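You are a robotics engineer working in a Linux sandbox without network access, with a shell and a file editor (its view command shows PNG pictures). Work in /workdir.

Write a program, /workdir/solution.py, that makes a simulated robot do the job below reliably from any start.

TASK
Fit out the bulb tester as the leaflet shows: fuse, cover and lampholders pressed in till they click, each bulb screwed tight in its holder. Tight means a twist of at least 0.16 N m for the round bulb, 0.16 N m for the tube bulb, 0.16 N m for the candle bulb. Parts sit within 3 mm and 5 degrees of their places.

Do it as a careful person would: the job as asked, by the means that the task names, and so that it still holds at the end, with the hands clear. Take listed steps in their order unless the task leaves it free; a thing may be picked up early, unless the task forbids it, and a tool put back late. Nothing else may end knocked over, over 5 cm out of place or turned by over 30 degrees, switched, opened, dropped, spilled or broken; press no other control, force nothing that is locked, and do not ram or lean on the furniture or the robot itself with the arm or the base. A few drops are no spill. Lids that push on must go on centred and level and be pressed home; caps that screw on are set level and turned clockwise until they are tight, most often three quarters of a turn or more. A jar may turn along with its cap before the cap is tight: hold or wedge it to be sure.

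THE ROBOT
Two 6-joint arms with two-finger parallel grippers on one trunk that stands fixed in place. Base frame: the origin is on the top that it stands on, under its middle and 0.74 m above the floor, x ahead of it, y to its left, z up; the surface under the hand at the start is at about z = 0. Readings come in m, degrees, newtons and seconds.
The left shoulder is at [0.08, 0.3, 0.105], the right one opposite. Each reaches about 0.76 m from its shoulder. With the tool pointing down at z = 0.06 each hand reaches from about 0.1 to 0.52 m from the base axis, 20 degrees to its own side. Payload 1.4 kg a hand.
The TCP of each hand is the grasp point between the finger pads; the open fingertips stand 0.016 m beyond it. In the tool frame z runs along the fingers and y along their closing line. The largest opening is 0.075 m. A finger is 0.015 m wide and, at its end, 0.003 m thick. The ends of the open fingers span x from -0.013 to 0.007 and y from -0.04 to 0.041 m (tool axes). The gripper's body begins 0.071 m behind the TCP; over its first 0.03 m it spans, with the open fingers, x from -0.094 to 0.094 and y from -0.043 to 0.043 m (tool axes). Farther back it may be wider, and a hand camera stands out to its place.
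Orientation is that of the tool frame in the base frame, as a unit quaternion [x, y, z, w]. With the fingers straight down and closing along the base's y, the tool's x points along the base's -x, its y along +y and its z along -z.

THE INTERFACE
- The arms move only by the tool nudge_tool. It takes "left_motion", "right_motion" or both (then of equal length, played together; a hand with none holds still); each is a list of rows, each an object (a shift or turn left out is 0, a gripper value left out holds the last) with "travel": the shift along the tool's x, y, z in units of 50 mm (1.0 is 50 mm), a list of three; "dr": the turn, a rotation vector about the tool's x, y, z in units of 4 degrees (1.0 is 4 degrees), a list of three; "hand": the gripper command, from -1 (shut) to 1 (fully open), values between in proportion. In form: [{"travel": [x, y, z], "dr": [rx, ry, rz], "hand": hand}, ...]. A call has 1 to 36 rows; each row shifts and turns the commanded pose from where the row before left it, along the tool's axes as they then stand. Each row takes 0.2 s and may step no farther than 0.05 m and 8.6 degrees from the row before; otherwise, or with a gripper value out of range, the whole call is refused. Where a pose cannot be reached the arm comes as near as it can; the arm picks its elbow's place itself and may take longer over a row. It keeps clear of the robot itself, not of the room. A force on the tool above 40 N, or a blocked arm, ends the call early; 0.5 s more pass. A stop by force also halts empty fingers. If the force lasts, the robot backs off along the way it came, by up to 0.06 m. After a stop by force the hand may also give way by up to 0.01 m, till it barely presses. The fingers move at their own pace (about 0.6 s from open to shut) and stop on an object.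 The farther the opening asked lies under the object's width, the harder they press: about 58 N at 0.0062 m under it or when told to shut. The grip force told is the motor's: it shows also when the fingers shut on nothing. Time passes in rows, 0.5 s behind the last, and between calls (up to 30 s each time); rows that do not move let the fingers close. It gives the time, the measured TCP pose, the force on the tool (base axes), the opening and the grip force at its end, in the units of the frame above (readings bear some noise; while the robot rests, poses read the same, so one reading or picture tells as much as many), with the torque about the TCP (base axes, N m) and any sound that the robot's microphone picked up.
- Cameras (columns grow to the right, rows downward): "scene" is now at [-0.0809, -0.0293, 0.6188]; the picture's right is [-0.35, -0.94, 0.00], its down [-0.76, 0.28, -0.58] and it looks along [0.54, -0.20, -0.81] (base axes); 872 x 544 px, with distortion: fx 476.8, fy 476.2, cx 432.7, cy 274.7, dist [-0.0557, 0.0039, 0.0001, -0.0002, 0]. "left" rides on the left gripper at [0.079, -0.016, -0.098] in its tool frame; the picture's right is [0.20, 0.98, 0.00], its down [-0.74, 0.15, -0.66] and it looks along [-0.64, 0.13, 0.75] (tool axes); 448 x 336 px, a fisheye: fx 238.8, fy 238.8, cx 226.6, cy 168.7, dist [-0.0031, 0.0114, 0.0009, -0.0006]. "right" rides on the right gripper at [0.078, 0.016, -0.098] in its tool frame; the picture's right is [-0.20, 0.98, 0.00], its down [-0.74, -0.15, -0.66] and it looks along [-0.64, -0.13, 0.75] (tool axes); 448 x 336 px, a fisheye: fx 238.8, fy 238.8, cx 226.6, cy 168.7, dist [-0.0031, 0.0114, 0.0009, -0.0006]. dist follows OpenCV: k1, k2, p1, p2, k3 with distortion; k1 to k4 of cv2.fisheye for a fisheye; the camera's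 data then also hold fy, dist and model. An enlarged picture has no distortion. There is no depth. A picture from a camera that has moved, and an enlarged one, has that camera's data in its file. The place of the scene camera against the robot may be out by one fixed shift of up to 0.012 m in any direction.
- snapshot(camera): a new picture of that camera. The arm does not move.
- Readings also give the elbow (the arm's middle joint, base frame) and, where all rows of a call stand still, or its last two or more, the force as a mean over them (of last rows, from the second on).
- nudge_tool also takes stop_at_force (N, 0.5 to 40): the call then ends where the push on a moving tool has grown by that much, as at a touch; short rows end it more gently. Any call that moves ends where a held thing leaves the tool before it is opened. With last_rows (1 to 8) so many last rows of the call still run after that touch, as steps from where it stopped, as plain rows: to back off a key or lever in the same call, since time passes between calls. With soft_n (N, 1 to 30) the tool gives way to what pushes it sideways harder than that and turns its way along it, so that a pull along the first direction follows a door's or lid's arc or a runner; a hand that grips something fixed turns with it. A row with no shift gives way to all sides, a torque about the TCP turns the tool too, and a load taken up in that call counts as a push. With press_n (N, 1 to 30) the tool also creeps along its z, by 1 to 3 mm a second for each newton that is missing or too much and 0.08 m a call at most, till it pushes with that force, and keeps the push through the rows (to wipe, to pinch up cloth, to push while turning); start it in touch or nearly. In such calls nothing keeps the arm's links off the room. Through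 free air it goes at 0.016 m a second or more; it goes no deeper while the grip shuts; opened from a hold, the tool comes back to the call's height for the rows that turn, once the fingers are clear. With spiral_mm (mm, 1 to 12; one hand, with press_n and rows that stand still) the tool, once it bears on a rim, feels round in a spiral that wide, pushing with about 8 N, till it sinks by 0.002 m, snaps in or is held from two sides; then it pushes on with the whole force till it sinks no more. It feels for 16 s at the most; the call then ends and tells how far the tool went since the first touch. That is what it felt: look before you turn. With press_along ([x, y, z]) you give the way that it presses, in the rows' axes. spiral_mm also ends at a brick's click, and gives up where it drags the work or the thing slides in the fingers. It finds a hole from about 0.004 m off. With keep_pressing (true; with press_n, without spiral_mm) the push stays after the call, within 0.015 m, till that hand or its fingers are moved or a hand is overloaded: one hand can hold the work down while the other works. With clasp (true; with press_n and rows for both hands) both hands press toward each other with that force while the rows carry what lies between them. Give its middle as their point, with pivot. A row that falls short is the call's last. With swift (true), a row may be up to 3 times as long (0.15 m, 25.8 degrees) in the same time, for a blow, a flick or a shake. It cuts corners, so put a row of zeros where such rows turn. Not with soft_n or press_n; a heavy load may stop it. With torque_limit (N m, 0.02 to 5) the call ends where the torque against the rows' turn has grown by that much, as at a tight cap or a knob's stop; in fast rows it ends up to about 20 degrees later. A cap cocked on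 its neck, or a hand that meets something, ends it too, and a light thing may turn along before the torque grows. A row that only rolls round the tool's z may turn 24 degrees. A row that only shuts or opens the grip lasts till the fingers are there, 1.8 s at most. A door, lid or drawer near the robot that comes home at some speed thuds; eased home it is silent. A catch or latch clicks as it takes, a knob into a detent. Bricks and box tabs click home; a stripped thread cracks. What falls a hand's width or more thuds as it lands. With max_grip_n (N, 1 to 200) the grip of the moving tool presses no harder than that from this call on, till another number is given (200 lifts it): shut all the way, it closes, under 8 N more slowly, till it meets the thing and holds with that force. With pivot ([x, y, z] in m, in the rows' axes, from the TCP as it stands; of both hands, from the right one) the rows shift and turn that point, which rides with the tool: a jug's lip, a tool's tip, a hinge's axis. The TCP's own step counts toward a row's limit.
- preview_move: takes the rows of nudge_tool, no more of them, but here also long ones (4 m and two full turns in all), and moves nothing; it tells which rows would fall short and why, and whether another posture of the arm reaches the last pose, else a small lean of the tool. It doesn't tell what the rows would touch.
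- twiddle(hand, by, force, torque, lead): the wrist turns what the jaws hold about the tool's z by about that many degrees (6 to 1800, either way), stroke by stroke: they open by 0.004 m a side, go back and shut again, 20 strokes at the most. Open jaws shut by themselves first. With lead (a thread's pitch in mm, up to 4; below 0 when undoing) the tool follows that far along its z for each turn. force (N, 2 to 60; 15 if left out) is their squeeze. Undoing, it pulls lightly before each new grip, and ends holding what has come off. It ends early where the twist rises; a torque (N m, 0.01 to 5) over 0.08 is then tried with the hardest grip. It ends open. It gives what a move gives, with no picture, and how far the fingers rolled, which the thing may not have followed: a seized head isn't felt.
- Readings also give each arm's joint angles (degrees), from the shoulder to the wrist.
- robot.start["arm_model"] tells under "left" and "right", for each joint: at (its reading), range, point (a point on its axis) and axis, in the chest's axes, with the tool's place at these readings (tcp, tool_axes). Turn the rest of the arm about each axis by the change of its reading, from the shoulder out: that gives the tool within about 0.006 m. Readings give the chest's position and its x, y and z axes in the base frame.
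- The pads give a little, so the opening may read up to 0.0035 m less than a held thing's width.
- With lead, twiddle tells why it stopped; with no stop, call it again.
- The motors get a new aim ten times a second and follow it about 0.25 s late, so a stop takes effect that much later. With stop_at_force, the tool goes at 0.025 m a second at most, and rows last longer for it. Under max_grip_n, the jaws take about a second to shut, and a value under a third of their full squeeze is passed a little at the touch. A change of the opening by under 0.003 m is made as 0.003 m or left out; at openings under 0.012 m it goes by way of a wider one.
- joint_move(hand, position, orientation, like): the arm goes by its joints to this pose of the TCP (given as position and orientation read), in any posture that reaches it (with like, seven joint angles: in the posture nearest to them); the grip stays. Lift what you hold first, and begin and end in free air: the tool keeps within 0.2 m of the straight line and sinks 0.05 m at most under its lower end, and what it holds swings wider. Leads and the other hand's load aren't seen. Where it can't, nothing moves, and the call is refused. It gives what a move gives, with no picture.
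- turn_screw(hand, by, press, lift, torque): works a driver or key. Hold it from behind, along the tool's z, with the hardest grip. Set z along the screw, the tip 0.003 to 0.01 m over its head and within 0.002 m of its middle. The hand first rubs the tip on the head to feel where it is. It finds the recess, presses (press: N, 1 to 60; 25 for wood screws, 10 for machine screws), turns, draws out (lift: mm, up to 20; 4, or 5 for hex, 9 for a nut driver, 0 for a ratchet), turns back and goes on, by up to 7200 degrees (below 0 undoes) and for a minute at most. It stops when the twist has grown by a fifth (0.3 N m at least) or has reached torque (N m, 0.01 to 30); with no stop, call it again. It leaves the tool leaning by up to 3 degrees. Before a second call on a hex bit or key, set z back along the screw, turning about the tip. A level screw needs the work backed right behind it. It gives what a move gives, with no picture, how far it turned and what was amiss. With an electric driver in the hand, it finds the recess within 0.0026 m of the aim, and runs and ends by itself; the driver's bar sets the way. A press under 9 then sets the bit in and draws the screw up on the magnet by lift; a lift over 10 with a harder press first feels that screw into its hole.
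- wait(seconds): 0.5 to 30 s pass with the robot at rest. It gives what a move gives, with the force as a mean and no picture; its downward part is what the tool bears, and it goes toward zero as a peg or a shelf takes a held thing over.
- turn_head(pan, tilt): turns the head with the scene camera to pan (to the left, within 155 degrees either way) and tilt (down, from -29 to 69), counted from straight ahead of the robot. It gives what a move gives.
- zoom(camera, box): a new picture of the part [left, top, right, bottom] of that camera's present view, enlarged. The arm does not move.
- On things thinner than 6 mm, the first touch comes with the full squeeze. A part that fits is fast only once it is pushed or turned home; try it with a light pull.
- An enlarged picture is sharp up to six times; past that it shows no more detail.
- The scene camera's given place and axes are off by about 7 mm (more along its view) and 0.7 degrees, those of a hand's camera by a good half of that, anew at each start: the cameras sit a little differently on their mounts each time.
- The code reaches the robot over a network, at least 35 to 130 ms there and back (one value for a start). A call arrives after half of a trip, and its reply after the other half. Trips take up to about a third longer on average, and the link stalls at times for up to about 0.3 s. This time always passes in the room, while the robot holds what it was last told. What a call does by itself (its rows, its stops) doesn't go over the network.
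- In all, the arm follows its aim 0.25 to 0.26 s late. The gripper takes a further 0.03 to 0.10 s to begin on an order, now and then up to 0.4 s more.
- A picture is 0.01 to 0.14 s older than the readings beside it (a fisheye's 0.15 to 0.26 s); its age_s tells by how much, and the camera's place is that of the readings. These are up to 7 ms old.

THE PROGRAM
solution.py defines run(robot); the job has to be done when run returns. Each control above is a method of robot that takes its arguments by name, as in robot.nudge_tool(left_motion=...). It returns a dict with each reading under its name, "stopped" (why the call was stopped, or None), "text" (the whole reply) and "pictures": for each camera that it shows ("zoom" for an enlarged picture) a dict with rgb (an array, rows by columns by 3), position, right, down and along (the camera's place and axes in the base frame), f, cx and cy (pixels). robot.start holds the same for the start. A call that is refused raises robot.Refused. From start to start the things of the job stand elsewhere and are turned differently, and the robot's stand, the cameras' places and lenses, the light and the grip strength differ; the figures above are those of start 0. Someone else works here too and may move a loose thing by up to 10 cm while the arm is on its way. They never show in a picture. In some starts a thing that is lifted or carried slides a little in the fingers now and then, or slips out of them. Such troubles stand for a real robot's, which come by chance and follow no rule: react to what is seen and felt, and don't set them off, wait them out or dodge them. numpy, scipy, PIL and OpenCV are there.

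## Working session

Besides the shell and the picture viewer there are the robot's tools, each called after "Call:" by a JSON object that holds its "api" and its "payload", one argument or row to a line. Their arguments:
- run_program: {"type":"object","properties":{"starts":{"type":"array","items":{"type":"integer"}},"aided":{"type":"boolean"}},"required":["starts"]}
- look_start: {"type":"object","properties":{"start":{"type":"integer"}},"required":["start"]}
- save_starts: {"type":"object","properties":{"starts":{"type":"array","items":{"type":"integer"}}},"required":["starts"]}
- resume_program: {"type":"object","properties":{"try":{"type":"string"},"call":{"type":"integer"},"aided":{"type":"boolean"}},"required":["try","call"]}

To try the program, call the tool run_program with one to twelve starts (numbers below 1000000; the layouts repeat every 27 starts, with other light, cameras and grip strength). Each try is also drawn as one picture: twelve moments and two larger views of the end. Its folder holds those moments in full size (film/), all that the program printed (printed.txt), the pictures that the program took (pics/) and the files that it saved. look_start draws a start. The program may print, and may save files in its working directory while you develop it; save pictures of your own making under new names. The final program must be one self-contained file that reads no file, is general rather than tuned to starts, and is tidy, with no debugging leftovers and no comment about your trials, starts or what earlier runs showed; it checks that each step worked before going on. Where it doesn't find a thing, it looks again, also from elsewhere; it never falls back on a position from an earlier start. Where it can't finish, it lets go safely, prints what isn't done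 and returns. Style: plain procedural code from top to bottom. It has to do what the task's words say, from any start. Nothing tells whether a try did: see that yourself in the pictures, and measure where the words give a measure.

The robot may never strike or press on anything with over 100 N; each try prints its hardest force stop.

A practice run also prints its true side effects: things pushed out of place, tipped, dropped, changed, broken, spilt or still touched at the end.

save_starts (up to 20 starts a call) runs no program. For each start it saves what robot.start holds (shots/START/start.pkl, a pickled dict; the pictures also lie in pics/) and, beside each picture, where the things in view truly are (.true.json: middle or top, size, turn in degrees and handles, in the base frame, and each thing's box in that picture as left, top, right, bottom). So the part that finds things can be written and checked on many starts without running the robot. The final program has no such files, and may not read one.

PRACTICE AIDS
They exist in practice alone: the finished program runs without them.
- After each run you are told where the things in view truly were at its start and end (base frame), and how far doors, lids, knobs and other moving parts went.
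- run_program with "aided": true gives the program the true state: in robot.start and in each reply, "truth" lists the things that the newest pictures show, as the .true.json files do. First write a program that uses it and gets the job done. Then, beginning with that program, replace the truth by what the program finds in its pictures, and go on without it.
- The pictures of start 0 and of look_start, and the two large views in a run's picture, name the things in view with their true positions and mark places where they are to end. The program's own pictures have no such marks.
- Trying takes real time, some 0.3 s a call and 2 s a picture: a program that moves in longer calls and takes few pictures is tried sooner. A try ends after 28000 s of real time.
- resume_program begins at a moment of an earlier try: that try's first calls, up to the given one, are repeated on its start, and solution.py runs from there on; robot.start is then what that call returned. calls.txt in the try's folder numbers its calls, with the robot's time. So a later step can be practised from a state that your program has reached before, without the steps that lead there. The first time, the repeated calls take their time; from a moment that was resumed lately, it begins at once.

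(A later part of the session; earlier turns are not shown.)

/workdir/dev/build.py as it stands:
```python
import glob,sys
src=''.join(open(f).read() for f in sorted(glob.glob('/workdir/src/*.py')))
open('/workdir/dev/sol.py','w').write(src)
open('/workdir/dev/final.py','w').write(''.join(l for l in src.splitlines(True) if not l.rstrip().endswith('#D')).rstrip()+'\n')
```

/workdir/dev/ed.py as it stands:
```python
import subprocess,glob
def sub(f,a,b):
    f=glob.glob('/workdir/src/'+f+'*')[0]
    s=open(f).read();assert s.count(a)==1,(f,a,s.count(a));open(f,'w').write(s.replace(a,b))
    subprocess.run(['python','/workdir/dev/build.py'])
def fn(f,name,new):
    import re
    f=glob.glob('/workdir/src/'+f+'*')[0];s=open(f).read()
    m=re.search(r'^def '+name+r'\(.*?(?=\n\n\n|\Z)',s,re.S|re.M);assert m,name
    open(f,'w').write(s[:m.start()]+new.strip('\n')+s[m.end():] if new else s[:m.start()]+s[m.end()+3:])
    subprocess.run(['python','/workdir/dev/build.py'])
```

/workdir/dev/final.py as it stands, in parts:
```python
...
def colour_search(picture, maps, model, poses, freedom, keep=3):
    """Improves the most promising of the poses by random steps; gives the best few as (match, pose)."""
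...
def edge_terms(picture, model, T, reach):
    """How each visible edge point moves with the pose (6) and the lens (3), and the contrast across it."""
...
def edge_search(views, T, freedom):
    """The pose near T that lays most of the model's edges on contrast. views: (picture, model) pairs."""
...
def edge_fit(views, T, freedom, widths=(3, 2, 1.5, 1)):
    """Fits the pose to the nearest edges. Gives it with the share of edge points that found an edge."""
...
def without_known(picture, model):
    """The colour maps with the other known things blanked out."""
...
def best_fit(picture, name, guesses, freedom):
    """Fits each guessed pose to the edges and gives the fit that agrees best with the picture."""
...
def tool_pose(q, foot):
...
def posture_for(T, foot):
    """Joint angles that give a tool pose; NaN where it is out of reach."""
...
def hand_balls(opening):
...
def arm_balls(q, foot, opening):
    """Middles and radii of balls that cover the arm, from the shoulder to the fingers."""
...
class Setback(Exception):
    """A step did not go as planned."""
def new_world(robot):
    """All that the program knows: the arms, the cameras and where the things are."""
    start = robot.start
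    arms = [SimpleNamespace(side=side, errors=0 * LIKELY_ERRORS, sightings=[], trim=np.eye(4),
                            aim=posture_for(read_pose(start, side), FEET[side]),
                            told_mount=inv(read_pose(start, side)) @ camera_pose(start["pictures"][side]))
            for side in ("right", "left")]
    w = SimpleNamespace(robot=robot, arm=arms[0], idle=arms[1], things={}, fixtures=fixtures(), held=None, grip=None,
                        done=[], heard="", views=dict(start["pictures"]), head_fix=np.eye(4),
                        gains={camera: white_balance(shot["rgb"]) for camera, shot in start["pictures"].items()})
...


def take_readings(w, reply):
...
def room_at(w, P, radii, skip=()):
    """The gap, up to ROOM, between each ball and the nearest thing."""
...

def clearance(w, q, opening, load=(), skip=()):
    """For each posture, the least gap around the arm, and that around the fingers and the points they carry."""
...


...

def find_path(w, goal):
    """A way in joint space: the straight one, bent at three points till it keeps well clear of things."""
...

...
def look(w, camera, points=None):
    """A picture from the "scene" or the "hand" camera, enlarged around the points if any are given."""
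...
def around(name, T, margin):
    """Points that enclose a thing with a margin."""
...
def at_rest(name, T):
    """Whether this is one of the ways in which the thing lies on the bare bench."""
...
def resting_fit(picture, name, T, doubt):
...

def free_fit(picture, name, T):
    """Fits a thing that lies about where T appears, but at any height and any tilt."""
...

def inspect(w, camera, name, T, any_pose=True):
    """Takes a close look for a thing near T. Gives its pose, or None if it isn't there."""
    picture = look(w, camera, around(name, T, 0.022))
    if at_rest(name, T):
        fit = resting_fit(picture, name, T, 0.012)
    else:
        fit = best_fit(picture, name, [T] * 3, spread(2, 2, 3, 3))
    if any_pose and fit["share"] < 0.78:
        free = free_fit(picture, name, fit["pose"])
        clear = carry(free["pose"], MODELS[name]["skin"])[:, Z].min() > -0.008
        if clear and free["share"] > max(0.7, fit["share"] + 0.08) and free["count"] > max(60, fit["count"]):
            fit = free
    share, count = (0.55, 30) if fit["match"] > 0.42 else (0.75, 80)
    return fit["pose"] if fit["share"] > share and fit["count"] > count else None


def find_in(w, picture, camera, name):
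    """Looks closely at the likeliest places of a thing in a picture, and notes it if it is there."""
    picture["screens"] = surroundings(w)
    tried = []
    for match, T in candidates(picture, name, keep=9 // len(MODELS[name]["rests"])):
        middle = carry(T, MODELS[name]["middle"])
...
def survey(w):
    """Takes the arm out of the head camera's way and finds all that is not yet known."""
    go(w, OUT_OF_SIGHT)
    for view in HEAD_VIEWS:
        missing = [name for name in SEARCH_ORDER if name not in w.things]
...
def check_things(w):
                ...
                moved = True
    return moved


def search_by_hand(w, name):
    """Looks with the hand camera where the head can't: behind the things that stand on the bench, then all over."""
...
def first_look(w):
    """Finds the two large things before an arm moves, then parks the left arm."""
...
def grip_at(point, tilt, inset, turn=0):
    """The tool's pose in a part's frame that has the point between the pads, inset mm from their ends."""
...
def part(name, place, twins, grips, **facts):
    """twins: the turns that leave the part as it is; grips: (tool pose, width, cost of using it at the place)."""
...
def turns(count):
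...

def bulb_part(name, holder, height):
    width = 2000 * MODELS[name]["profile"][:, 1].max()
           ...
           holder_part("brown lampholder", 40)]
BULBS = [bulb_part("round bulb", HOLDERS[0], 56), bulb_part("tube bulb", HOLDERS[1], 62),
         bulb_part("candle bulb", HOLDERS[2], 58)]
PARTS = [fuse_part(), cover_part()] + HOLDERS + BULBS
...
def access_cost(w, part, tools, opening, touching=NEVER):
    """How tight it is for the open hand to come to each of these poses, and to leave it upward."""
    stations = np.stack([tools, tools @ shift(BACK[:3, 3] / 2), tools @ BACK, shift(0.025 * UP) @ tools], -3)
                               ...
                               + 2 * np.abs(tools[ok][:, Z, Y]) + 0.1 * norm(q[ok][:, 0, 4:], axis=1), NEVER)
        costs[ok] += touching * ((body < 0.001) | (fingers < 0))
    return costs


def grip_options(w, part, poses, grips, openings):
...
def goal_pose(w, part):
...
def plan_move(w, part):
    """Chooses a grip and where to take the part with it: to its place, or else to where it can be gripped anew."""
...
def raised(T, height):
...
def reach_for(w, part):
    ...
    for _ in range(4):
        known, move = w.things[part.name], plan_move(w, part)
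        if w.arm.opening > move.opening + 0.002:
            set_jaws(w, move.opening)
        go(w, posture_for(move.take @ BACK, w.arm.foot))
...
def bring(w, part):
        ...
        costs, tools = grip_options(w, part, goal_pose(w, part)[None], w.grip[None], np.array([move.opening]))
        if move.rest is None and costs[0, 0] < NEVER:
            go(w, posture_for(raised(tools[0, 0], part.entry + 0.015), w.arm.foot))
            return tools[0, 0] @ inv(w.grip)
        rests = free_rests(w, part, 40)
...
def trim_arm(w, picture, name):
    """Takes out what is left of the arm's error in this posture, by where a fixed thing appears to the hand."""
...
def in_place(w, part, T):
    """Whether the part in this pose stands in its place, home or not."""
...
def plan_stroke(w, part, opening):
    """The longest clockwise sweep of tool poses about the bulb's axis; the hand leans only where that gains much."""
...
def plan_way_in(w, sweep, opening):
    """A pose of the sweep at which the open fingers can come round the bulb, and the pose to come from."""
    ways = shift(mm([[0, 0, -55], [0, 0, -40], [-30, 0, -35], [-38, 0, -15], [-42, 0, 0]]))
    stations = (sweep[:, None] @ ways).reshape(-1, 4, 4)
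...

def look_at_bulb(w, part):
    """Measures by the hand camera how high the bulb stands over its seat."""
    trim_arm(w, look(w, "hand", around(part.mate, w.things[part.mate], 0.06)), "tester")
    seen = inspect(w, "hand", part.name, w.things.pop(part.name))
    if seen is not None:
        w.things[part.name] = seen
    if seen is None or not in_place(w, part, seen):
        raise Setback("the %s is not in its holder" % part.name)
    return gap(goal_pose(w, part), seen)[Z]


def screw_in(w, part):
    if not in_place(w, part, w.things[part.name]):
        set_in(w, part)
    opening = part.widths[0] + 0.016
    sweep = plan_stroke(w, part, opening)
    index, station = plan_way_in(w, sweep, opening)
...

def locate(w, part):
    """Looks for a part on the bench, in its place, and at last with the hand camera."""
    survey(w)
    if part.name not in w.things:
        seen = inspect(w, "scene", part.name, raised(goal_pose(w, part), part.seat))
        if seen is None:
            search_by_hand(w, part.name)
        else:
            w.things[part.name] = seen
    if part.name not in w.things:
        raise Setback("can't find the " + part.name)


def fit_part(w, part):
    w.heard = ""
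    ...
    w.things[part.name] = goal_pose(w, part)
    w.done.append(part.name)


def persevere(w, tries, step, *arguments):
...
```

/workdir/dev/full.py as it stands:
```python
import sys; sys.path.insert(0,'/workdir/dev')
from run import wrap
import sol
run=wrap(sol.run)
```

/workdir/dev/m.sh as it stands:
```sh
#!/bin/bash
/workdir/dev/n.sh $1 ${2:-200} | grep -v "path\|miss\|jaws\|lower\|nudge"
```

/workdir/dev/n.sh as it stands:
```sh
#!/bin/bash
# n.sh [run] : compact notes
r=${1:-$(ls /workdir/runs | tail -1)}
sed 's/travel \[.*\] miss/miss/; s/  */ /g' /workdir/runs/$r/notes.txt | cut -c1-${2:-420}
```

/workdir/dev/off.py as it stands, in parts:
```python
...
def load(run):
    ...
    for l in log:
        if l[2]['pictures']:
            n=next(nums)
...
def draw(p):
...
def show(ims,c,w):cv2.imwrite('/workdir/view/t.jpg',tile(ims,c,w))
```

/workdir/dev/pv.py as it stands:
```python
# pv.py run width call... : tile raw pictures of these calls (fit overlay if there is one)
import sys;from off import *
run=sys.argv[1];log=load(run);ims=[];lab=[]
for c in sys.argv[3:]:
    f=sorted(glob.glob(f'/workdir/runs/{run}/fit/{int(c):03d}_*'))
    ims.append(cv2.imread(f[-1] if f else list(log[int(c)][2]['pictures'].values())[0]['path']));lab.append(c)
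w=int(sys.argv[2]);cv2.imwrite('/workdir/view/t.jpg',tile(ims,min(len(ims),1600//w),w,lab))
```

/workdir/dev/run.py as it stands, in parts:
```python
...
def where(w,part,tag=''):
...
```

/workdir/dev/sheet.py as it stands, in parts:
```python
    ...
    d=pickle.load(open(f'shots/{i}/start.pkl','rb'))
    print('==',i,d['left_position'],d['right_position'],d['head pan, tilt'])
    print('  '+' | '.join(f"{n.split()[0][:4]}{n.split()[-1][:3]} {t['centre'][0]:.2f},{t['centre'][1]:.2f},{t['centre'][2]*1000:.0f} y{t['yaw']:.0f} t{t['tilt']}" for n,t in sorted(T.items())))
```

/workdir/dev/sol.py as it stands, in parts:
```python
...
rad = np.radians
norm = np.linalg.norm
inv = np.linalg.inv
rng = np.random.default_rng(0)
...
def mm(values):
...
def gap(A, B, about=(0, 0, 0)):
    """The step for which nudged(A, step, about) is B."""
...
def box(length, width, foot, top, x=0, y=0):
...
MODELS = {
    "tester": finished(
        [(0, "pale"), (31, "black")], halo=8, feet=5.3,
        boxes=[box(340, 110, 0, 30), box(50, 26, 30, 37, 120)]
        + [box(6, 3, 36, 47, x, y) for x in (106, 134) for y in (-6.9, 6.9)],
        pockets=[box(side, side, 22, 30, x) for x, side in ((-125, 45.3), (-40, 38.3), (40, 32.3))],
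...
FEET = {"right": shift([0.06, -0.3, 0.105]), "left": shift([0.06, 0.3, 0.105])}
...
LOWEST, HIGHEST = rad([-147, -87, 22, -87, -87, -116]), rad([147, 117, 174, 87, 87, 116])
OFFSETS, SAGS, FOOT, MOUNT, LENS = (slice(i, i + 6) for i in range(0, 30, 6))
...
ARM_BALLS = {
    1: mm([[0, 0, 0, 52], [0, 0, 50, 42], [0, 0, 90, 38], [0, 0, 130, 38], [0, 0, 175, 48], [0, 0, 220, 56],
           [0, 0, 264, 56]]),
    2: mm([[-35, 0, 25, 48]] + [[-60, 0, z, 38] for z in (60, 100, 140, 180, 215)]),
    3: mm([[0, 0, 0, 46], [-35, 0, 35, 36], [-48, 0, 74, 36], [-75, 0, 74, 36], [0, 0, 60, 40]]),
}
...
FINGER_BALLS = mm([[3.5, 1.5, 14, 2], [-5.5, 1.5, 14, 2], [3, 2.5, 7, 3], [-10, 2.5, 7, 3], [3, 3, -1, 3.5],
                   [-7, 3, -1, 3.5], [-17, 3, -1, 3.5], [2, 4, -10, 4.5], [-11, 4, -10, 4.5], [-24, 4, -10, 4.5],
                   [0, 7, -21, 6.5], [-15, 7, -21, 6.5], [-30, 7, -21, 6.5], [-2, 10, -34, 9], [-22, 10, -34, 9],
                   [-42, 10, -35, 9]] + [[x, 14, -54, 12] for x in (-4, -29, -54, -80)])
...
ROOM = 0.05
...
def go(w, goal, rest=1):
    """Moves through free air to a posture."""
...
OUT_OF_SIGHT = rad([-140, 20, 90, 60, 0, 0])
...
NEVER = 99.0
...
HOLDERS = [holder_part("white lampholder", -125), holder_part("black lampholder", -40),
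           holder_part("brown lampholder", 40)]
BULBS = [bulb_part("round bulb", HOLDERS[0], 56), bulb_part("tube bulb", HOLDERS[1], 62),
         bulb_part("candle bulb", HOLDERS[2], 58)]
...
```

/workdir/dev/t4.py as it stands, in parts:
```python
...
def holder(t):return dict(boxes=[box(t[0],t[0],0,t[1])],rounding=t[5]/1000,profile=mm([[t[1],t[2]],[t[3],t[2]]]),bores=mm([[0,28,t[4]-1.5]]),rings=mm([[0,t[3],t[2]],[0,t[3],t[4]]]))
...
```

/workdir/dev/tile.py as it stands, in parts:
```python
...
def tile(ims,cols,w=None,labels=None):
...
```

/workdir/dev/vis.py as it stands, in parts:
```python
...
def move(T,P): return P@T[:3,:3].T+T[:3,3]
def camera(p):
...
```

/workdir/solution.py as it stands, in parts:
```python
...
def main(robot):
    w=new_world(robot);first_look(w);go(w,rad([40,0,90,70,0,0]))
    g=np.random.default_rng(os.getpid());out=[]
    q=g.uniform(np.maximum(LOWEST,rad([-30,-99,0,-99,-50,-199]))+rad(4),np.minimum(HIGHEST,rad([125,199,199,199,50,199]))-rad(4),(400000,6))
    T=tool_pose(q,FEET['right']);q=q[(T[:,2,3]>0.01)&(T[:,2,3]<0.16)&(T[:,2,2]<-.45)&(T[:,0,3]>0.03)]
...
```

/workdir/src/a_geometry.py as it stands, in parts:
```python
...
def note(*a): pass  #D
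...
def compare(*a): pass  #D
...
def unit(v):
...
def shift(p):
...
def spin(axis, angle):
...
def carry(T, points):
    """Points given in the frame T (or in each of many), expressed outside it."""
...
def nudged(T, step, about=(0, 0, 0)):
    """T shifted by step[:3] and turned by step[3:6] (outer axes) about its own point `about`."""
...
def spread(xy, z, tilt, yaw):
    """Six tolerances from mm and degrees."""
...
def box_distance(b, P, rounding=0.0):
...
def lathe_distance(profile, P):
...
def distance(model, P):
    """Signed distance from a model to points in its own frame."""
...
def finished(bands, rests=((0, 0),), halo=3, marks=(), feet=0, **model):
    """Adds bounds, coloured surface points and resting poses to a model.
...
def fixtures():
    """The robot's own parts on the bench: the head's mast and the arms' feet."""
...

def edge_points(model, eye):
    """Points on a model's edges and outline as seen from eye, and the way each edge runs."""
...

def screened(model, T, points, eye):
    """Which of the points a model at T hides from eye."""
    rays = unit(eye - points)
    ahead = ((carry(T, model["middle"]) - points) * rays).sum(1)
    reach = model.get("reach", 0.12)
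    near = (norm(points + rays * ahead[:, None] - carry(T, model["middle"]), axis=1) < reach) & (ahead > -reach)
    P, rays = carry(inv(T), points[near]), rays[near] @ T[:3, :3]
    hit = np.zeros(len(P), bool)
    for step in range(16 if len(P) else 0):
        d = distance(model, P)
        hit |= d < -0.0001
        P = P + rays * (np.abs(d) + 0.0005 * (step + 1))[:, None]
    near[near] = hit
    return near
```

```bash
cd /workdir/dev && cat > a.py <<'EOF'
from off import *
from scipy.optimize import minimize
D=sum([pickle.load(open(f,'rb')) for f in glob.glob('/workdir/runs/027*/prev.pkl')],[])
D=[d for d in D if 'other arm' not in d[1]]
q=np.array([d[0] for d in D]+[rad([76.2,-29.1,152.1,22.6,17.2,20.6])]*5);bad=np.array(['meet' in t for _,t in D]+[True]*5)
P,r=arm_balls(q,FEET['right'],0.075)
def parts(x):
    x=x/1000;Q=P[:,3:];R=r[3:]
    a=carry(inv(shift([x[0],0,0])@spin(Y,rad(-x[1]*1000))),Q);mast=np.hypot(a[...,0],a[...,1])-x[2]
    foot=lathe_distance(np.array([[-.1,x[3]],[x[5],x[3]]]),Q)
    pl=np.minimum(*[box_distance(np.array([[x[6],y,0],[x[7],x[8],x[9]]]),Q) for y in (-.3,.3)])
    own=(norm(P[:,:7,None]-P[:,None,18:43],axis=-1)-r[:7,None]-r[18:43]).min(2)-x[10:17]
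    return np.c_[(mast-R).min(1),(foot-R).min(1),(pl-R).min(1),own]*1000
x0=np.array([10,20,46,60,60,45,53,38,106,59]+[5]*7,float)
def loss(x):
    d=parts(x).min(1);return np.logaddexp(0,np.where(bad,d,-d)/2).sum()+1e-4*((x-x0)**2).sum()
x=minimize(loss,x0,method='BFGS',options=dict(maxiter=60,eps=1e-3)).x;print(x.round(),loss(x))
d=parts(x);k=d.argmin(1);d=d.min(1)
for i in range(10):print(i,(k==i).sum(),(bad&(k==i)).sum(),np.sort(d[bad&(k==i)])[-4:].round(),np.sort(d[~bad&(k==i)])[:4].round())
EOF
OMP_NUM_THREADS=1 python a.py;  ./n.sh 026_start22 170 | grep -v "^ \[" | grep -B14 -A14 "not where" | head -50; ./m.sh 026_start22 330 | grep "fuse\|FREE\|vs tr" | head; ./m.sh 026_start1 | grep -B3 SETB | head -12
```

```text
[ 22.  25.  40.  53.  60.  56.  53.  37. 107.  58.   3.   3.   4.  -0.   5.   5.   5.] 201.67369686882293
0 220 32 [1. 2. 3. 3.] [-7. -3. -2. -2.]
1 121 8 [-2. -1.  3.  5.] [-4.  1.  2.  2.]
2 288 74 [1. 2. 4. 7.] [-11.  -7.  -3.  -3.]
3 715 42 [10. 10. 11. 15.] [-3. -3. -3. -3.]
4 45 2 [-2.  1.] [3. 3. 5. 5.]
5 61 5 [-3. -1. -0. -0.] [-1.  0.  1.  3.]
6 0 0 [] []
7 13 0 [] [23. 37. 42. 43.]
8 0 0 [] []
9 0 0 [] []
[77 123s r144] miss [0.5 2.61 1.77] [-0.61 0.2 0.1 ]
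[80 124s r148] inspect hand cartridge fuse 0.612 0.68 85
[80 124s r148] hand sees cartridge fuse [-4.88 -1.91 0.72] [ 0.54 0.08 17.6 ]
[80 124s r148] awkward cartridge fuse 2.04 [1.12] 10.1 at [-3.34 -0.08 19.75] y up 0.0205
[80 124s r149] plan cartridge fuse stop 3 cost 6.18 0.92 0.948 tilts [36.44 36.29] [-1. -1.]
[80 124s r149] path [29. 50. 50. 50. 50. 50. 50. 50. 50. 50. 50. 50. 18.] 18.4
[81 134s r153] miss [-1.3 -1.92 -1.31] [ 0.25 -0.41 -0.41]
[84 135s r157] FREE FIT 0.552 80 [ 574.67 -451.87 9.6 ] 0.4
[84 135s r157] inspect hand cartridge fuse 0.803 0.956 172
[84 135s r157] hand sees cartridge fuse [-12.12 -22.08 3.94] [ 23.96 1.1 -14.53]
[84 135s r158] plan cartridge fuse stop 1 cost 5.12 2.41 2.71 tilts [24.84 16.13] [-1. 1.]
[84 135s r158] path [17. 50. 50. 50. 50. 50. 50. 50. 50. 50. 50. 50. 16.] 16.4
[85 143s r161] miss [ 0.08 -0.71 2.35] [0.63 0.02 0.31]
[88 145s r166] inspect hand cartridge fuse -0.115 0.371 75
[88 145s r166] SETBACK fit_part the cartridge fuse is not where it was
[91 152s r169] miss [ 0.23 -0.2 7.63] [ 0.03 -0.63 0.17]
[91 152s r169] SAVED 91
[91 152s r169] path [39. 47. 50. 50. 50. 50. 50. 50. 50. 50. 50. 50. 50.] 39.2
[93 160s r174] miss [ 3.76 4.23 -9.38] [ 0.65 -0.37 -0.65]
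[93 160s r174] path [50. 50. 50. 50. 50. 50. 50. 50. 50. 50. 50. 50. 50.] 50
[94 161s r174] miss [ 0.08 -0.61 0.45] [ 0.23 -0. 0.34]
[98 162s r185] inspect scene cartridge fuse -0.033 0.76 19
[99 162s r188] inspect scene cartridge fuse -0.032 0.76 19
[100 162s r190] inspect scene cartridge fuse 0.0116 1 48
[101 162s r191] inspect scene cartridge fuse 0.226 0.828 48
[102 162s r193] inspect scene cartridge fuse 0.011 0.941 48
[106 173s r199] inspect scene cartridge fuse 0.276 0.887 55
[107 173s r203] FREE FIT 0.496 61 [ 589.05 -437.96 7.8 ] 0.46
[107 173s r203] inspect scene cartridge fuse 0.83 0.975 193
[9 21s r38] inspect scene fuse cover 0.446 0.99 95
[13 21s r54] inspect scene fuse cradle 0.849 0.927 279
[18 21s r71] inspect scene cartridge fuse 0.465 0.782 86
[18 21s r71] vs truth whila [ 6 -3 0] roubu [ 2 -5 0] blala [ 7 -2 0] tubbu [ 4 -5 0] brola [ 9 -2 0] canbu [ 4 -11 0] carfu [12 -3 -8] fusco [ 7 -2 0] fuscr [ 4 -9 -1] bulbl [ 3 -8 -1] leale [ 13 -10 -1]
[74 111s r137] awkward cartridge fuse 3.08 [1.27] 10.1 at [-2.98 -0.61 19.77] y up -0.199
[74 111s r138] plan cartridge fuse stop 21 cost 6.83 1.81 0.733 tilts [11.52 3.5 ] [ 1. -1.]
[80 124s r148] inspect hand cartridge fuse 0.612 0.68 85
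[80 124s r148] hand sees cartridge fuse [-4.88 -1.91 0.72] [ 0.54 0.08 17.6 ]
[80 124s r148] awkward cartridge fuse 2.04 [1.12] 10.1 at [-3.34 -0.08 19.75] y up 0.0205
[80 124s r149] plan cartridge fuse stop 3 cost 6.18 0.92 0.948 tilts [36.44 36.29] [-1. -1.]
[138 220s r241] SAVED 138
[138 220s r242] plan white lampholder stop 1 cost 0.336 0.0789 0.257 tilts [0.14 0. ] [-1. -1.]
[142 228s r250] inspect hand white lampholder 0 0.03 7
[142 228s r250] SETBACK fit_part the white lampholder is not where it was
--
[313 552s r540] way in 0 3 17.5
[316 562s r549] trim 0.951 78 [0.88 0.8 0.74] [-0.14 0.12 0.11]
[317 562s r549] inspect hand round bulb 0.353 1 71
[317 562s r549] SETBACK fit_part the round bulb is not in its holder
--
[346 625s r639] vs truth whila [ 2 -16 -2] roubu [ 5 -16 -4] blala [ 3 -15 -1] tubbu [ 10 -20 -6] brola [ 2 -17 -2] canbu [ 3 -15 0] carfu [ 3 -16 -2] fusco [ 2 -15 -1] leale [ 6 -16 -2] bulbl [ 3 -16
[346 625s r639] stroke 240 0
```

```bash
cd /workdir/dev && python pv.py 026_start22 400 18 80 84 88 107 100 102 13
```

```text
(no output)
```

View /workdir/view/t.jpg

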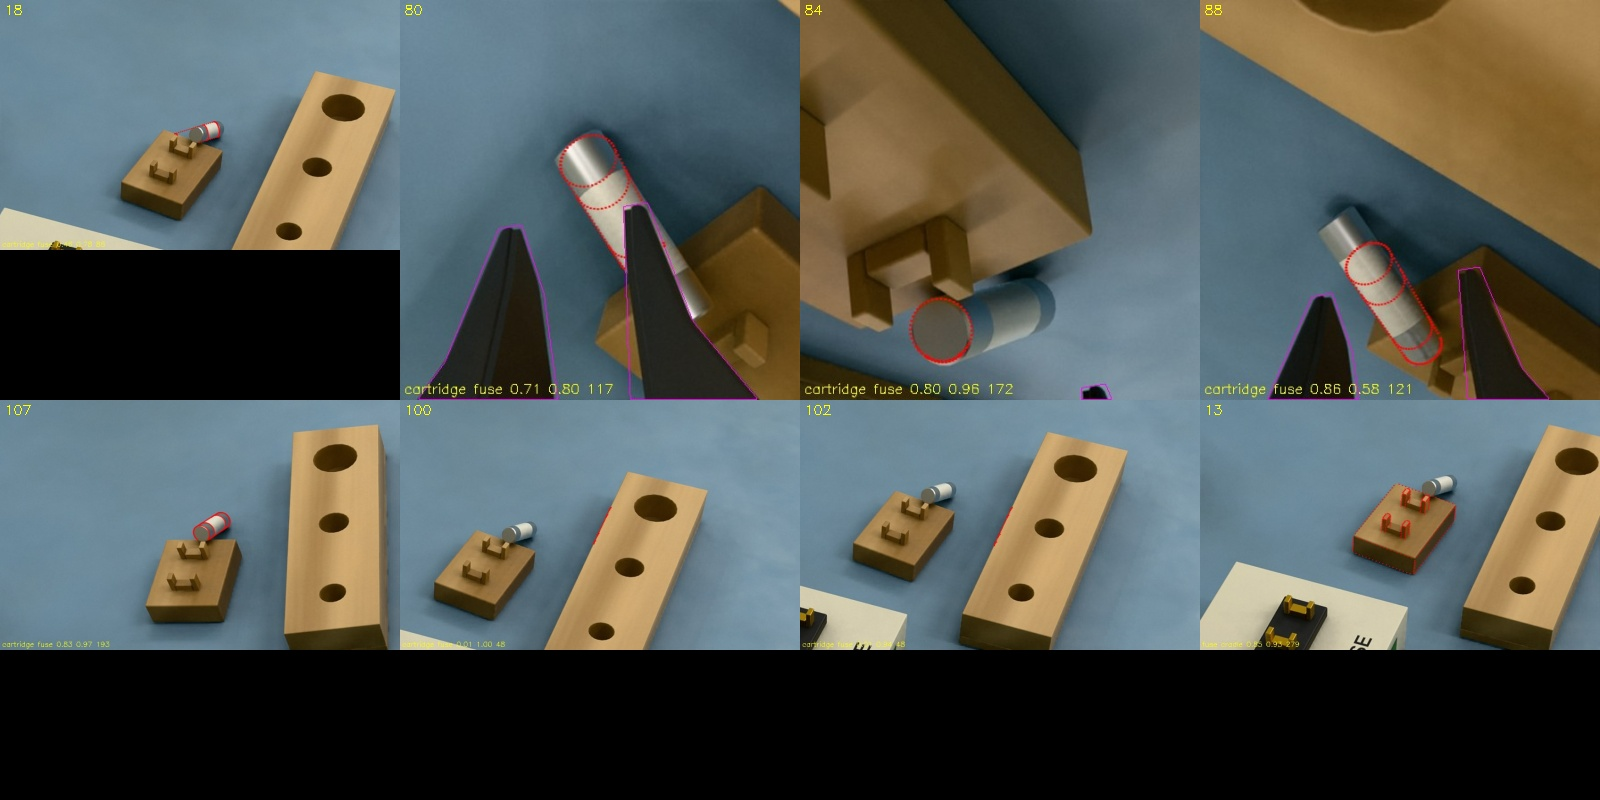

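```bash
cd /workdir/dev && python - <<'EOF'
from ed import *
fn('a','screened','''
def screened(model, T, points, eye):
    """Which of the points a model at T hides from eye."""
    rays, left = unit(eye - points), norm(eye - points, axis=1)
    ahead = np.clip(((carry(T, model["middle"]) - points) * rays).sum(1), 0, left)
    near = norm(points + rays * ahead[:, None] - carry(T, model["middle"]), axis=1) < model.get("reach", 0.12)
    eye, rays, left = carry(inv(T), eye), rays[near] @ T[:3, :3], left[near]
    hit = np.zeros(len(rays), bool)
    for step in range(16 if len(rays) else 0):
        d = distance(model, eye - rays * left[:, None])
        hit |= d < -0.0001
        left = np.maximum(left - np.abs(d) - 0.0005 * (step + 1), 0.005)
    near[near] = hit
    return near
''')
sub('a','''def edge_points(model, eye):''','''def barred_zones():
    """The room around those parts that the robot's own control does not let the arm into."""
    foot = finished([(0, "black")], boxes=[box(76, 216, 0, 60, 53)])
    mast = finished([(0, "black")], halo=6, profile=mm([[0, 40], [400, 40]]))
    mast_foot = finished([(0, "black")], profile=mm([[0, 54], [56, 54]]))
    return [(mast, shift([0.022, 0, 0]) @ spin(Y, rad(-25))), (mast_foot, np.eye(4)), (foot, shift([0, 0.3, 0])),
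            (foot, shift([0, -0.3, 0]))]


def edge_points(model, eye):''')
sub('a','''    foot = finished([(0, "black")], boxes=[box(76, 216, 0, 60, 53)])
    mast = finished([(0, "black")], halo=6, profile=mm([[0, 40], [400, 40]]))
    mast_foot = finished([(0, "black")], profile=mm([[0, 54], [56, 54]]))
    return [(mast, shift([0.022, 0, 0]) @ spin(Y, rad(-25))), (mast_foot, np.eye(4)), (foot, shift([0, 0.3, 0])),
            (foot, shift([0, -0.3, 0]))]
''','''    feet = dict(boxes=[box(76, 216, 0, 60, 53, y) for y in (-300, 300)], profile=mm([[0, 54], [56, 54]]))
    mast = norm(carry(spin(Y, rad(25)), P - [0.022, 0, 0])[..., :2], axis=-1) - 0.04
    return np.minimum(distance(feet, P), mast)
''')
sub('a','''def barred_zones():
    """The room around those parts that the robot's own control does not let the arm into."""''','''def barred_distance(P):
    """Distance from the room around those parts that the robot's own control keeps the arm out of."""''')
fn('d','clearance','''
def own_room(arm, q, opening):
    """For each posture, how far the robot's own control is from stopping the arm short of the robot."""
    P, radii = arm_balls(q - arm.errors[OFFSETS], FEET[arm.side], opening)
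    upper, hand = slice(len(ARM_BALLS[1])), slice(-len(hand_balls(0)), -2 * len(FINGER_BALLS))
    folded = norm(P[:, upper, None] - P[:, None, hand], axis=-1) - radii[upper, None] - radii[hand] - 0.006
    return np.minimum(folded.min((1, 2)), (barred_distance(P[:, 7:]) - radii[7:]).min(1))


def clearance(w, q, opening, load=(), skip=()):
    """For each posture, the least gap around the arm, and that around the fingers and the points they carry."""
    P, radii = arm_balls(q, w.arm.foot, opening)
    P, radii = P[:, 3:], radii[3:]
    if len(load):
        P, radii = np.hstack([P, carry(tool_pose(q, w.arm.foot), load)]), np.r_[radii, np.zeros(len(load))]
    room = np.minimum(room_at(w, P, radii, skip), P[..., Z] - radii)
    return np.c_[np.minimum(room[:, radii >= 0.01].min(1), 2 * own_room(w.arm, q, opening)),
                 room[:, radii < 0.01].min(1)]
''')
fn('d','find_path','''
def room_along(w, ways):
    """The least gap around the arm and what it holds, for an array of postures."""
    load = carry(inv(w.grip), MODELS[w.held]["skin"][:40]) if w.held else ()
    return clearance(w, ways.reshape(-1, 6), w.arm.opening, load).min(1).reshape(ways.shape[:-1])


def within_range(arm, q):
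    return np.clip(q, *(arm.errors[OFFSETS] + [LOWEST + rad(3), HIGHEST - rad(3)]))


def way_out(w, q, wanted):
    """A posture near q to which the room grows fastest."""
    best = q
    if room_along(w, q) < wanted:
        for size in (1, 0.5, 0.25):
            steps = unit(best - q) + size * rng.normal(size=(40, 6)) * [1, 1, 1, 1, 0.5, 0.5]
            lengths = norm(gap(tool_pose(q, w.arm.foot), tool_pose(q + 0.01 * steps, w.arm.foot))[:, :3], axis=1)
            steps /= np.maximum(lengths / 0.01 / 0.05, norm(steps, axis=1) / 0.3)[:, None]
            options = np.vstack([best, within_range(w.arm, q + steps)])
            best = options[np.exp(-room_along(w, np.linspace(q, options, 7)[1:]) / 0.01).sum(0).argmin()]
    return best


def find_path(w, goal):
    """A way in joint space: out into the open, across on a line that is bent till it is well clear, and in again."""
    arm, wanted = w.arm, ROOM * (0.7 if w.arm.sightings else 1)
    corners = np.linspace(way_out(w, arm.q, wanted), way_out(w, goal, wanted), 5)
    count = 9 + int(15 * np.abs(corners[-1] - corners[0])[:5].max())
    blend = np.array([np.interp(np.linspace(0, 4, count), range(5), row) for row in np.eye(5)]).T
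    for size in np.tile(np.geomspace(0.4, 0.08, 3), 8):
        room = room_along(w, blend @ corners)
        if room.min() >= min(0.7 * wanted, room[0], room[-1]):
            break
        bends = rng.normal(size=(30, 1, 6)) * rng.uniform(size=(30, 1, 6)) * rng.integers(2, size=(30, 3, 1)) * size
        bends[0] = 0
        options = np.tile(corners, (30, 1, 1))
        options[:, 1:4] = within_range(arm, corners[1:4] + bends)
        tight = np.maximum(1 - room_along(w, blend @ options) / wanted, 0) ** 2
        length = norm(np.diff(options, axis=1) * [1, 1, 1, 0.6, 0.6, 0.3], axis=(1, 2))
        corners = options[(length + 5 * tight.mean(1) + 5 * tight.max(1)).argmin()]
    corners = np.vstack([arm.q, corners, goal])
    way = np.vstack([np.linspace(a, b, 25) for a, b in zip(corners, corners[1:])])
    room = room_along(w, way)
    note("path", (room[::12] * 1000).round(), room.min() * 1000)  #D
    if room.min() < min(room[0], room[-1], 0.008) - 0.003:
        raise Setback("no free way")
    return way
''')
fn('e','free_fit','''
def grounded(picture, model, poses, floor):
    """The poses shifted along the line of sight till the thing's lowest point is at the height floor."""
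    rays = picture["pose"][:3, 3] - carry(poses, model["middle"][None])[..., 0, :]
    lift = floor - carry(poses, model["skin"])[..., Z].min(-1)
    return shift(rays * (lift / np.maximum(rays[..., Z], 0.4 * norm(rays, axis=-1)))[..., None]) @ poses


def free_fit(w, picture, name, T):
    """Fits a thing that appears about where T does but leans at any angle, on the bench or on top of furniture."""
    model, fits = MODELS[name], []
    for floor in floors_under(w, picture, model, T):
        poses = shift(carry(T, model["middle"]) + rng.normal(size=(3000, 3)) * model["reach"] / 4)
        poses[:, :3, :3] = Rotation.random(len(poses), rng).as_matrix()
        poses = grounded(picture, model, poses @ shift(-model["middle"]), floor)
        found = colour_search(picture, without_known(picture, model), model, poses, spread(2, 1, 8, 8), 8)
        guesses = grounded(picture, model, np.array([T, T] + [pose for _, pose in found]), floor)
        for turns_tried in (rad(np.arange(-30, 60, 15)), np.zeros(2)):
            pose = best_fit(picture, name, guesses, spread(2, 1, 6, 6))["pose"]
            guesses = grounded(picture, model, pose @ spin(Z, turns_tried), floor)
        fits.append(best_fit(picture, name, guesses, spread(1.5, 0.5, 3, 3)))
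    return max(fits, key=lambda fit: fit["share"] + fit["match"] / 2)


def floors_under(w, picture, model, T):
    """The heights of the tops on which a thing that appears at T may lie."""
    floors = [0]
    for name in ("tester", "bulb block", "fuse cradle"):
        if name in w.things:
            top = w.things[name][Z, 3] + MODELS[name]["boxes"][0][:, Z].sum()
            below = np.r_[carry(grounded(picture, model, T, top), model["middle"])[:2], top]
            if distance(MODELS[name], carry(inv(w.things[name]), below)) < 0.009:
                floors.append(top)
    return floors
''')
fn('e','inspect','''
def inspect(w, camera, name, T, any_pose=True):
    """Takes a close look for a thing near T. Gives its pose, or None if it isn't there."""
    picture = look(w, camera, around(name, T, 0.022))
    return pose_in(w, picture, name, T, any_pose)


def pose_in(w, picture, name, T, any_pose=True):
    if at_rest(name, T):
        fit = resting_fit(picture, name, T, 0.012)
    else:
        fit = best_fit(picture, name, [T] * 3, spread(2, 2, 3, 3))
    if any_pose and fit["share"] < 0.85:
        free = free_fit(w, picture, name, fit["pose"] if fit["share"] > 0.4 else T)
        note("FREE FIT", fit["share"], fit["count"], free["share"], free["count"], carry(free["pose"], MODELS[name]["middle"]) * 1000, free["pose"][2, 2])  #D
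        if free["share"] > max(0.7, fit["share"] + 0.08) and free["count"] > max(60, fit["count"]):
            fit = free
    note("inspect", name, fit["match"], fit["share"], fit["count"])  #D
    share, count = (0.55, 30) if fit["match"] > 0.42 else (0.75, 80)
    return fit["pose"] if fit["share"] > share and fit["count"] > count else None
''')
EOF
cat > rp.py <<'EOF'
# replay helper: world at a given call of a logged run, with a fake robot that returns logged pictures
from off import *
class Fake:
    def __init__(s,log):s.log=log;s.call=0
    def zoom(s,**k):
        r=s.log[s.call][2];c,p=list(r['pictures'].items())[0]
        return dict(pictures={c:dict(p,rgb=cv2.imread(p['path'])[...,::-1].copy())})
    snapshot=zoom
_logs={}
def world(run,call):
    log=_logs.get(run) or _logs.setdefault(run,load(run))
    n=max(int(f.split('_')[-1][:-4]) for f in glob.glob(f'/workdir/runs/{run}/state_*.pkl') if int(f.split('_')[-1][:-4])<=call)
    w=SimpleNamespace(**pickle.load(open(f'/workdir/runs/{run}/state_{n}.pkl','rb')),robot=Fake(log),fixtures=fixtures());w.robot.call=call
    take_readings(w,[l[2] for l in log[:call+1] if 'right_position' in l[2]][-1]);return w
ims=[]
def shown(p,label):
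    im=draw(p);cv2.putText(im,label,(4,im.shape[0]-8),0,0.6,(0,255,255),1);ims.append(im)
sol.shown=shown;sol.note=lambda *a:print(*[f'{x:.3g}' if isinstance(x,(float,np.floating)) else x for x in a])
EOF
cat > a.py <<'EOF'
from rp import *
out=[];n='cartridge fuse'
for rep in range(2):
  for c,cam in ((18,'scene'),(80,'hand'),(84,'hand'),(88,'hand')):
    w=world('026_start22',max(c,74));w.robot.call=c
    if c==18: T=w.things[n];take_readings(w,w.robot.log[7][2] if 'right_position' in w.robot.log[7][2] else w.robot.log[6][2])
    t=time.time();S=inspect(w,cam,n,T);out.append(ims[-1]);print(c,time.time()-t,None if S is None else carry(S,MODELS[n]['middle'])*1000)
    if S is not None and rep==0:T=S
show(out,4,400)
EOF
OMP_NUM_THREADS=1 python a.py
```

```text
FREE FIT 0.782 86 0.957 198 [ 582.74 -434.43   13.2 ] -0.464
inspect cartridge fuse 0.833 0.957 198
18 3.4940874576568604 [ 582.74 -434.43   13.2 ]
inspect cartridge fuse 0.607 0.96 145
80 0.19149136543273926 [ 583.03 -434.97   15.  ]
inspect cartridge fuse 0.458 0.947 198
84 0.22827959060668945 [ 582.29 -435.77   14.79]
inspect cartridge fuse 0.835 0.901 191
88 0.2004566192626953 [ 584.24 -434.99   13.15]
FREE FIT 0.727 80 0.958 204 [ 583.21 -434.73   12.78] -0.465
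inspect cartridge fuse 0.81 0.958 204
18 3.411677837371826 [ 583.21 -434.73   12.78]
FREE FIT 0.696 87 0.974 149 [ 583.29 -434.58   14.29] 0.483
inspect cartridge fuse 0.592 0.974 149
80 2.0533390045166016 [ 583.29 -434.58   14.29]
FREE FIT 0.492 60 0.957 200 [ 582.38 -436.54   14.41] 0.467
inspect cartridge fuse 0.504 0.957 200
84 3.2711126804351807 [ 582.38 -436.54   14.41]
FREE FIT 0.627 74 0.605 101 [ 585.07 -420.45   10.61] 0.273
inspect cartridge fuse 0.939 0.627 74
88 1.7434113025665283 [ 590.04 -414.71    4.29]
```

View /workdir/view/t.jpg

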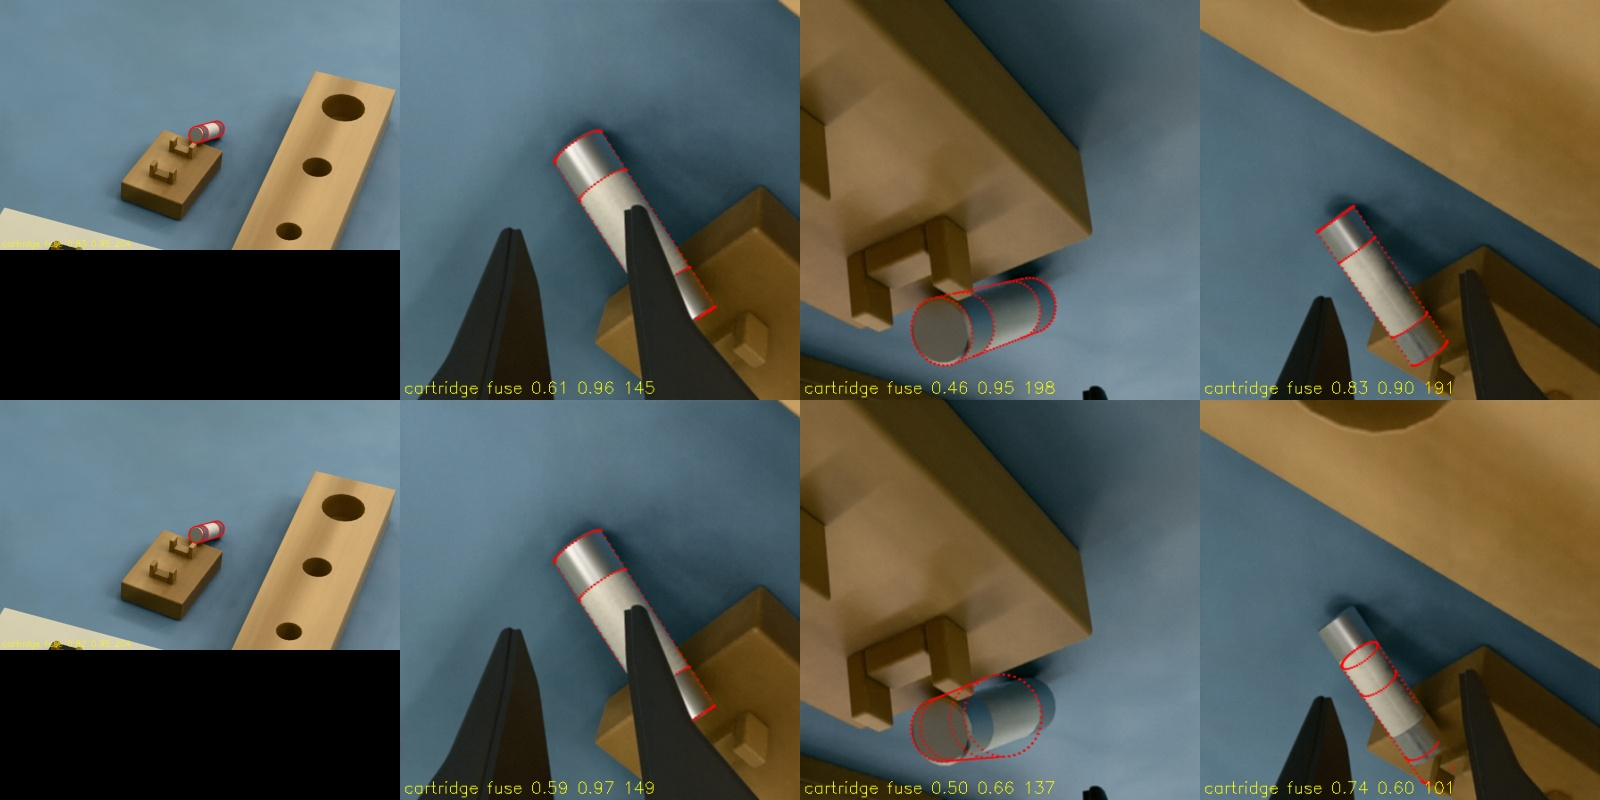

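```bash
cd /workdir/dev && python - <<'EOF'
from ed import *
sub('e','''    return pose_in(w, picture, name, T, any_pose)


def pose_in(w, picture, name, T, any_pose=True):
''','')
sub('e','''        guesses = grounded(picture, model, np.array([T, T] + [pose for _, pose in found]), floor)
''','''        tipped = nudged(T, rng.normal(size=(10, 6)) * spread(2, 0, 20, 6), model["middle"])
        guesses = grounded(picture, model, np.array([T, *tipped] + [pose for _, pose in found]), floor)
''')
fn('g','look_at_bulb','''
def look_at_bulb(w, part):
    """Measures with both cameras how high the bulb stands over its seat."""
    T, freedom = w.things.pop(part.name), spread(1.5, 3, 3, 1)
    close = look(w, "hand", np.vstack([around(part.mate, w.things[part.mate], 0.06), around(part.name, T, 0.01)]))
    close["screens"].append((MODELS[part.name], T))
    trim_arm(w, close, "tester")
    views = [(picture, MODELS[part.name]) for picture in (close, look(w, "scene", around(part.name, T, 0.015)))]
    fit = max((edge_fit(views, edge_search(views, T, freedom), freedom) for _ in range(3)), key=lambda f: f["share"])
    for p, m in views: edge_terms(p, m, fit["pose"], 1); shown(p, "bulb %.2f %d" % (fit["share"], fit["count"]))  #D
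    note("bulb at", gap(goal_pose(w, part), fit["pose"])[:3] * 1000, np.degrees(np.arccos(fit["pose"][2, 2])), fit["share"], fit["count"])  #D
    if fit["share"] < 0.65 or fit["count"] < 40 or not in_place(w, part, fit["pose"]):
        raise Setback("the %s is not in its holder" % part.name)
    w.things[part.name] = fit["pose"]
    return gap(goal_pose(w, part), fit["pose"])[Z]
''')
sub('f','''        costs[ok] += touching * ((body < 0.001) | (fingers < 0))
''','''        costs[ok] += touching * ((body < 0.001) | (fingers < 0))
        for T in w.tried:
            costs[ok] += 1.5 * np.exp(-norm(gap(T, tools[ok]) / spread(25, 25, 25, 25), axis=1) ** 2)
''')
sub('f','''    """How tight it is for the open hand to come to each of these poses, and to leave it upward."""''','''    """How tight it is for the open hand to come to each pose and leave it upward. Poses tried before cost more."""''')
sub('d','done=[], heard=""','done=[], tried=[], heard=""')
sub('g','''        known, move = w.things[part.name], plan_move(w, part)
''','''        known, move = w.things[part.name], plan_move(w, part)
        w.tried.append(move.take)
''')
sub('g','''            return move
    raise Setback("the %s does not keep''','''            return move
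        w.tried.pop()
    raise Setback("the %s does not keep''')
sub('g','''        if move.rest is None and costs[0, 0] < NEVER:
''','''        if move.rest is None and costs[0, 0] < NEVER:
            w.tried.append(tools[0, 0])
''')
sub('h','''    w.done.append(part.name)
''','''    w.done.append(part.name)
    w.tried.clear()
''')
fn('h','locate','''
def locate(w, part):
    """Looks for a part in its place, on the bench, and at last with the hand camera."""
    go(w, OUT_OF_SIGHT)
    seen = inspect(w, "scene", part.name, raised(goal_pose(w, part), part.seat))
    if seen is not None:
        w.things[part.name] = seen
    survey(w)
    if part.name not in w.things:
        search_by_hand(w, part.name)
    compare(w)  #D
    if part.name not in w.things:
        raise Setback("can't find the " + part.name)
''')
sub('e','''    """Takes the arm out of the head camera's way and finds all that is not yet known."""
    go(w, OUT_OF_SIGHT)
''','''    """Looks round with the head for all that is not yet known."""
''')
sub('h','''    first_look(w)
''','''    first_look(w)
    go(w, OUT_OF_SIGHT)
''')
fn('f','bulb_part','''
def bulb_part(name, holder, waist, seat):
    """At a tilt near 35 degrees the hand camera would see the bulb end on, so that costs more."""
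    width = 2000 * MODELS[name]["profile"][:, 1].max()
    grips = [(grip_at([0, 0, waist], tilt, inset), width, abs(tilt) / 100 + 4 / inset + (abs(tilt - 35) < 20) / 2)
             for tilt in both_ways(0, 20, 35, 50, 60, 70, 80, 90, 105, 120, 135, 160) for inset in (8, 11)]
    return part(name, holder.place @ shift(mm([0, 0, 27])), turns(24), grips, steady=1, entry=0.017, seat=seat / 1000,
                squeeze=32, mate=holder.name, waist=waist)
''')
sub('f','''HOLDERS[0], 56), bulb_part("tube bulb", HOLDERS[1], 62),
         bulb_part("candle bulb", HOLDERS[2], 58)]''','''HOLDERS[0], 56, 10), bulb_part("tube bulb", HOLDERS[1], 62, 8),
         bulb_part("candle bulb", HOLDERS[2], 58, 7)]''')
sub('g','[-38, 0, -15], [-42, 0, 0]]))','[-38, 0, -15], [-42, 0, 0],\n                     [-30, 0, -55], [0, 0, -70]]))')
EOF
cat > a.py <<'EOF'
from rp import *
for t in (-35,35):
    print(t,carry(grip_at([0,0,60],t,11),mm([78,16,-98]))*1000)
for run,c in (('026_start2',305),('026_start1',346)):
    w=world(run,c);w.tried=[];part=BULBS[0];w.things[part.name]=raised(goal_pose(w,part),.009)
    sweep=plan_stroke(w,part,.063);i,st=plan_way_in(w,sweep,.063)
    for k in range(3):t=time.time();find_path(w,posture_for(st,w.arm.foot));print(time.time()-t)
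EOF
OMP_NUM_THREADS=1 python a.py; cp full.py ../solution.py
```

```text
-35 [-127.07   16.     96.77]
35 [ -8.91  16.   191.98]
stroke 240 0
way in 0 3 17.5
path [50. 50. 50. 50. 50. 50. 50. 50. 50. 50. 33. 49. 31.] 24.3
0.42525672912597656
path [50. 50. 50. 50. 50. 50. 50. 50. 50. 50. 38. 49. 31.] 24.3
0.2635626792907715
path [50. 50. 50. 50. 50. 50. 50. 50. 50. 50. 38. 49. 31.] 24.3
0.2501213550567627
stroke 240 0
way in 0 3 17.5
path [50. 50. 50. 50. 50. 50. 50. 50. 50. 50. 29. 50. 31.] 24.3
0.24044060707092285
path [50. 50. 50. 50. 50. 50. 50. 50. 50. 50. 38. 50. 31.] 24.3
0.22890114784240723
path [50. 50. 50. 50. 50. 50. 50. 50. 50. 50. 36. 48. 31.] 24.3
0.22519159317016602
```

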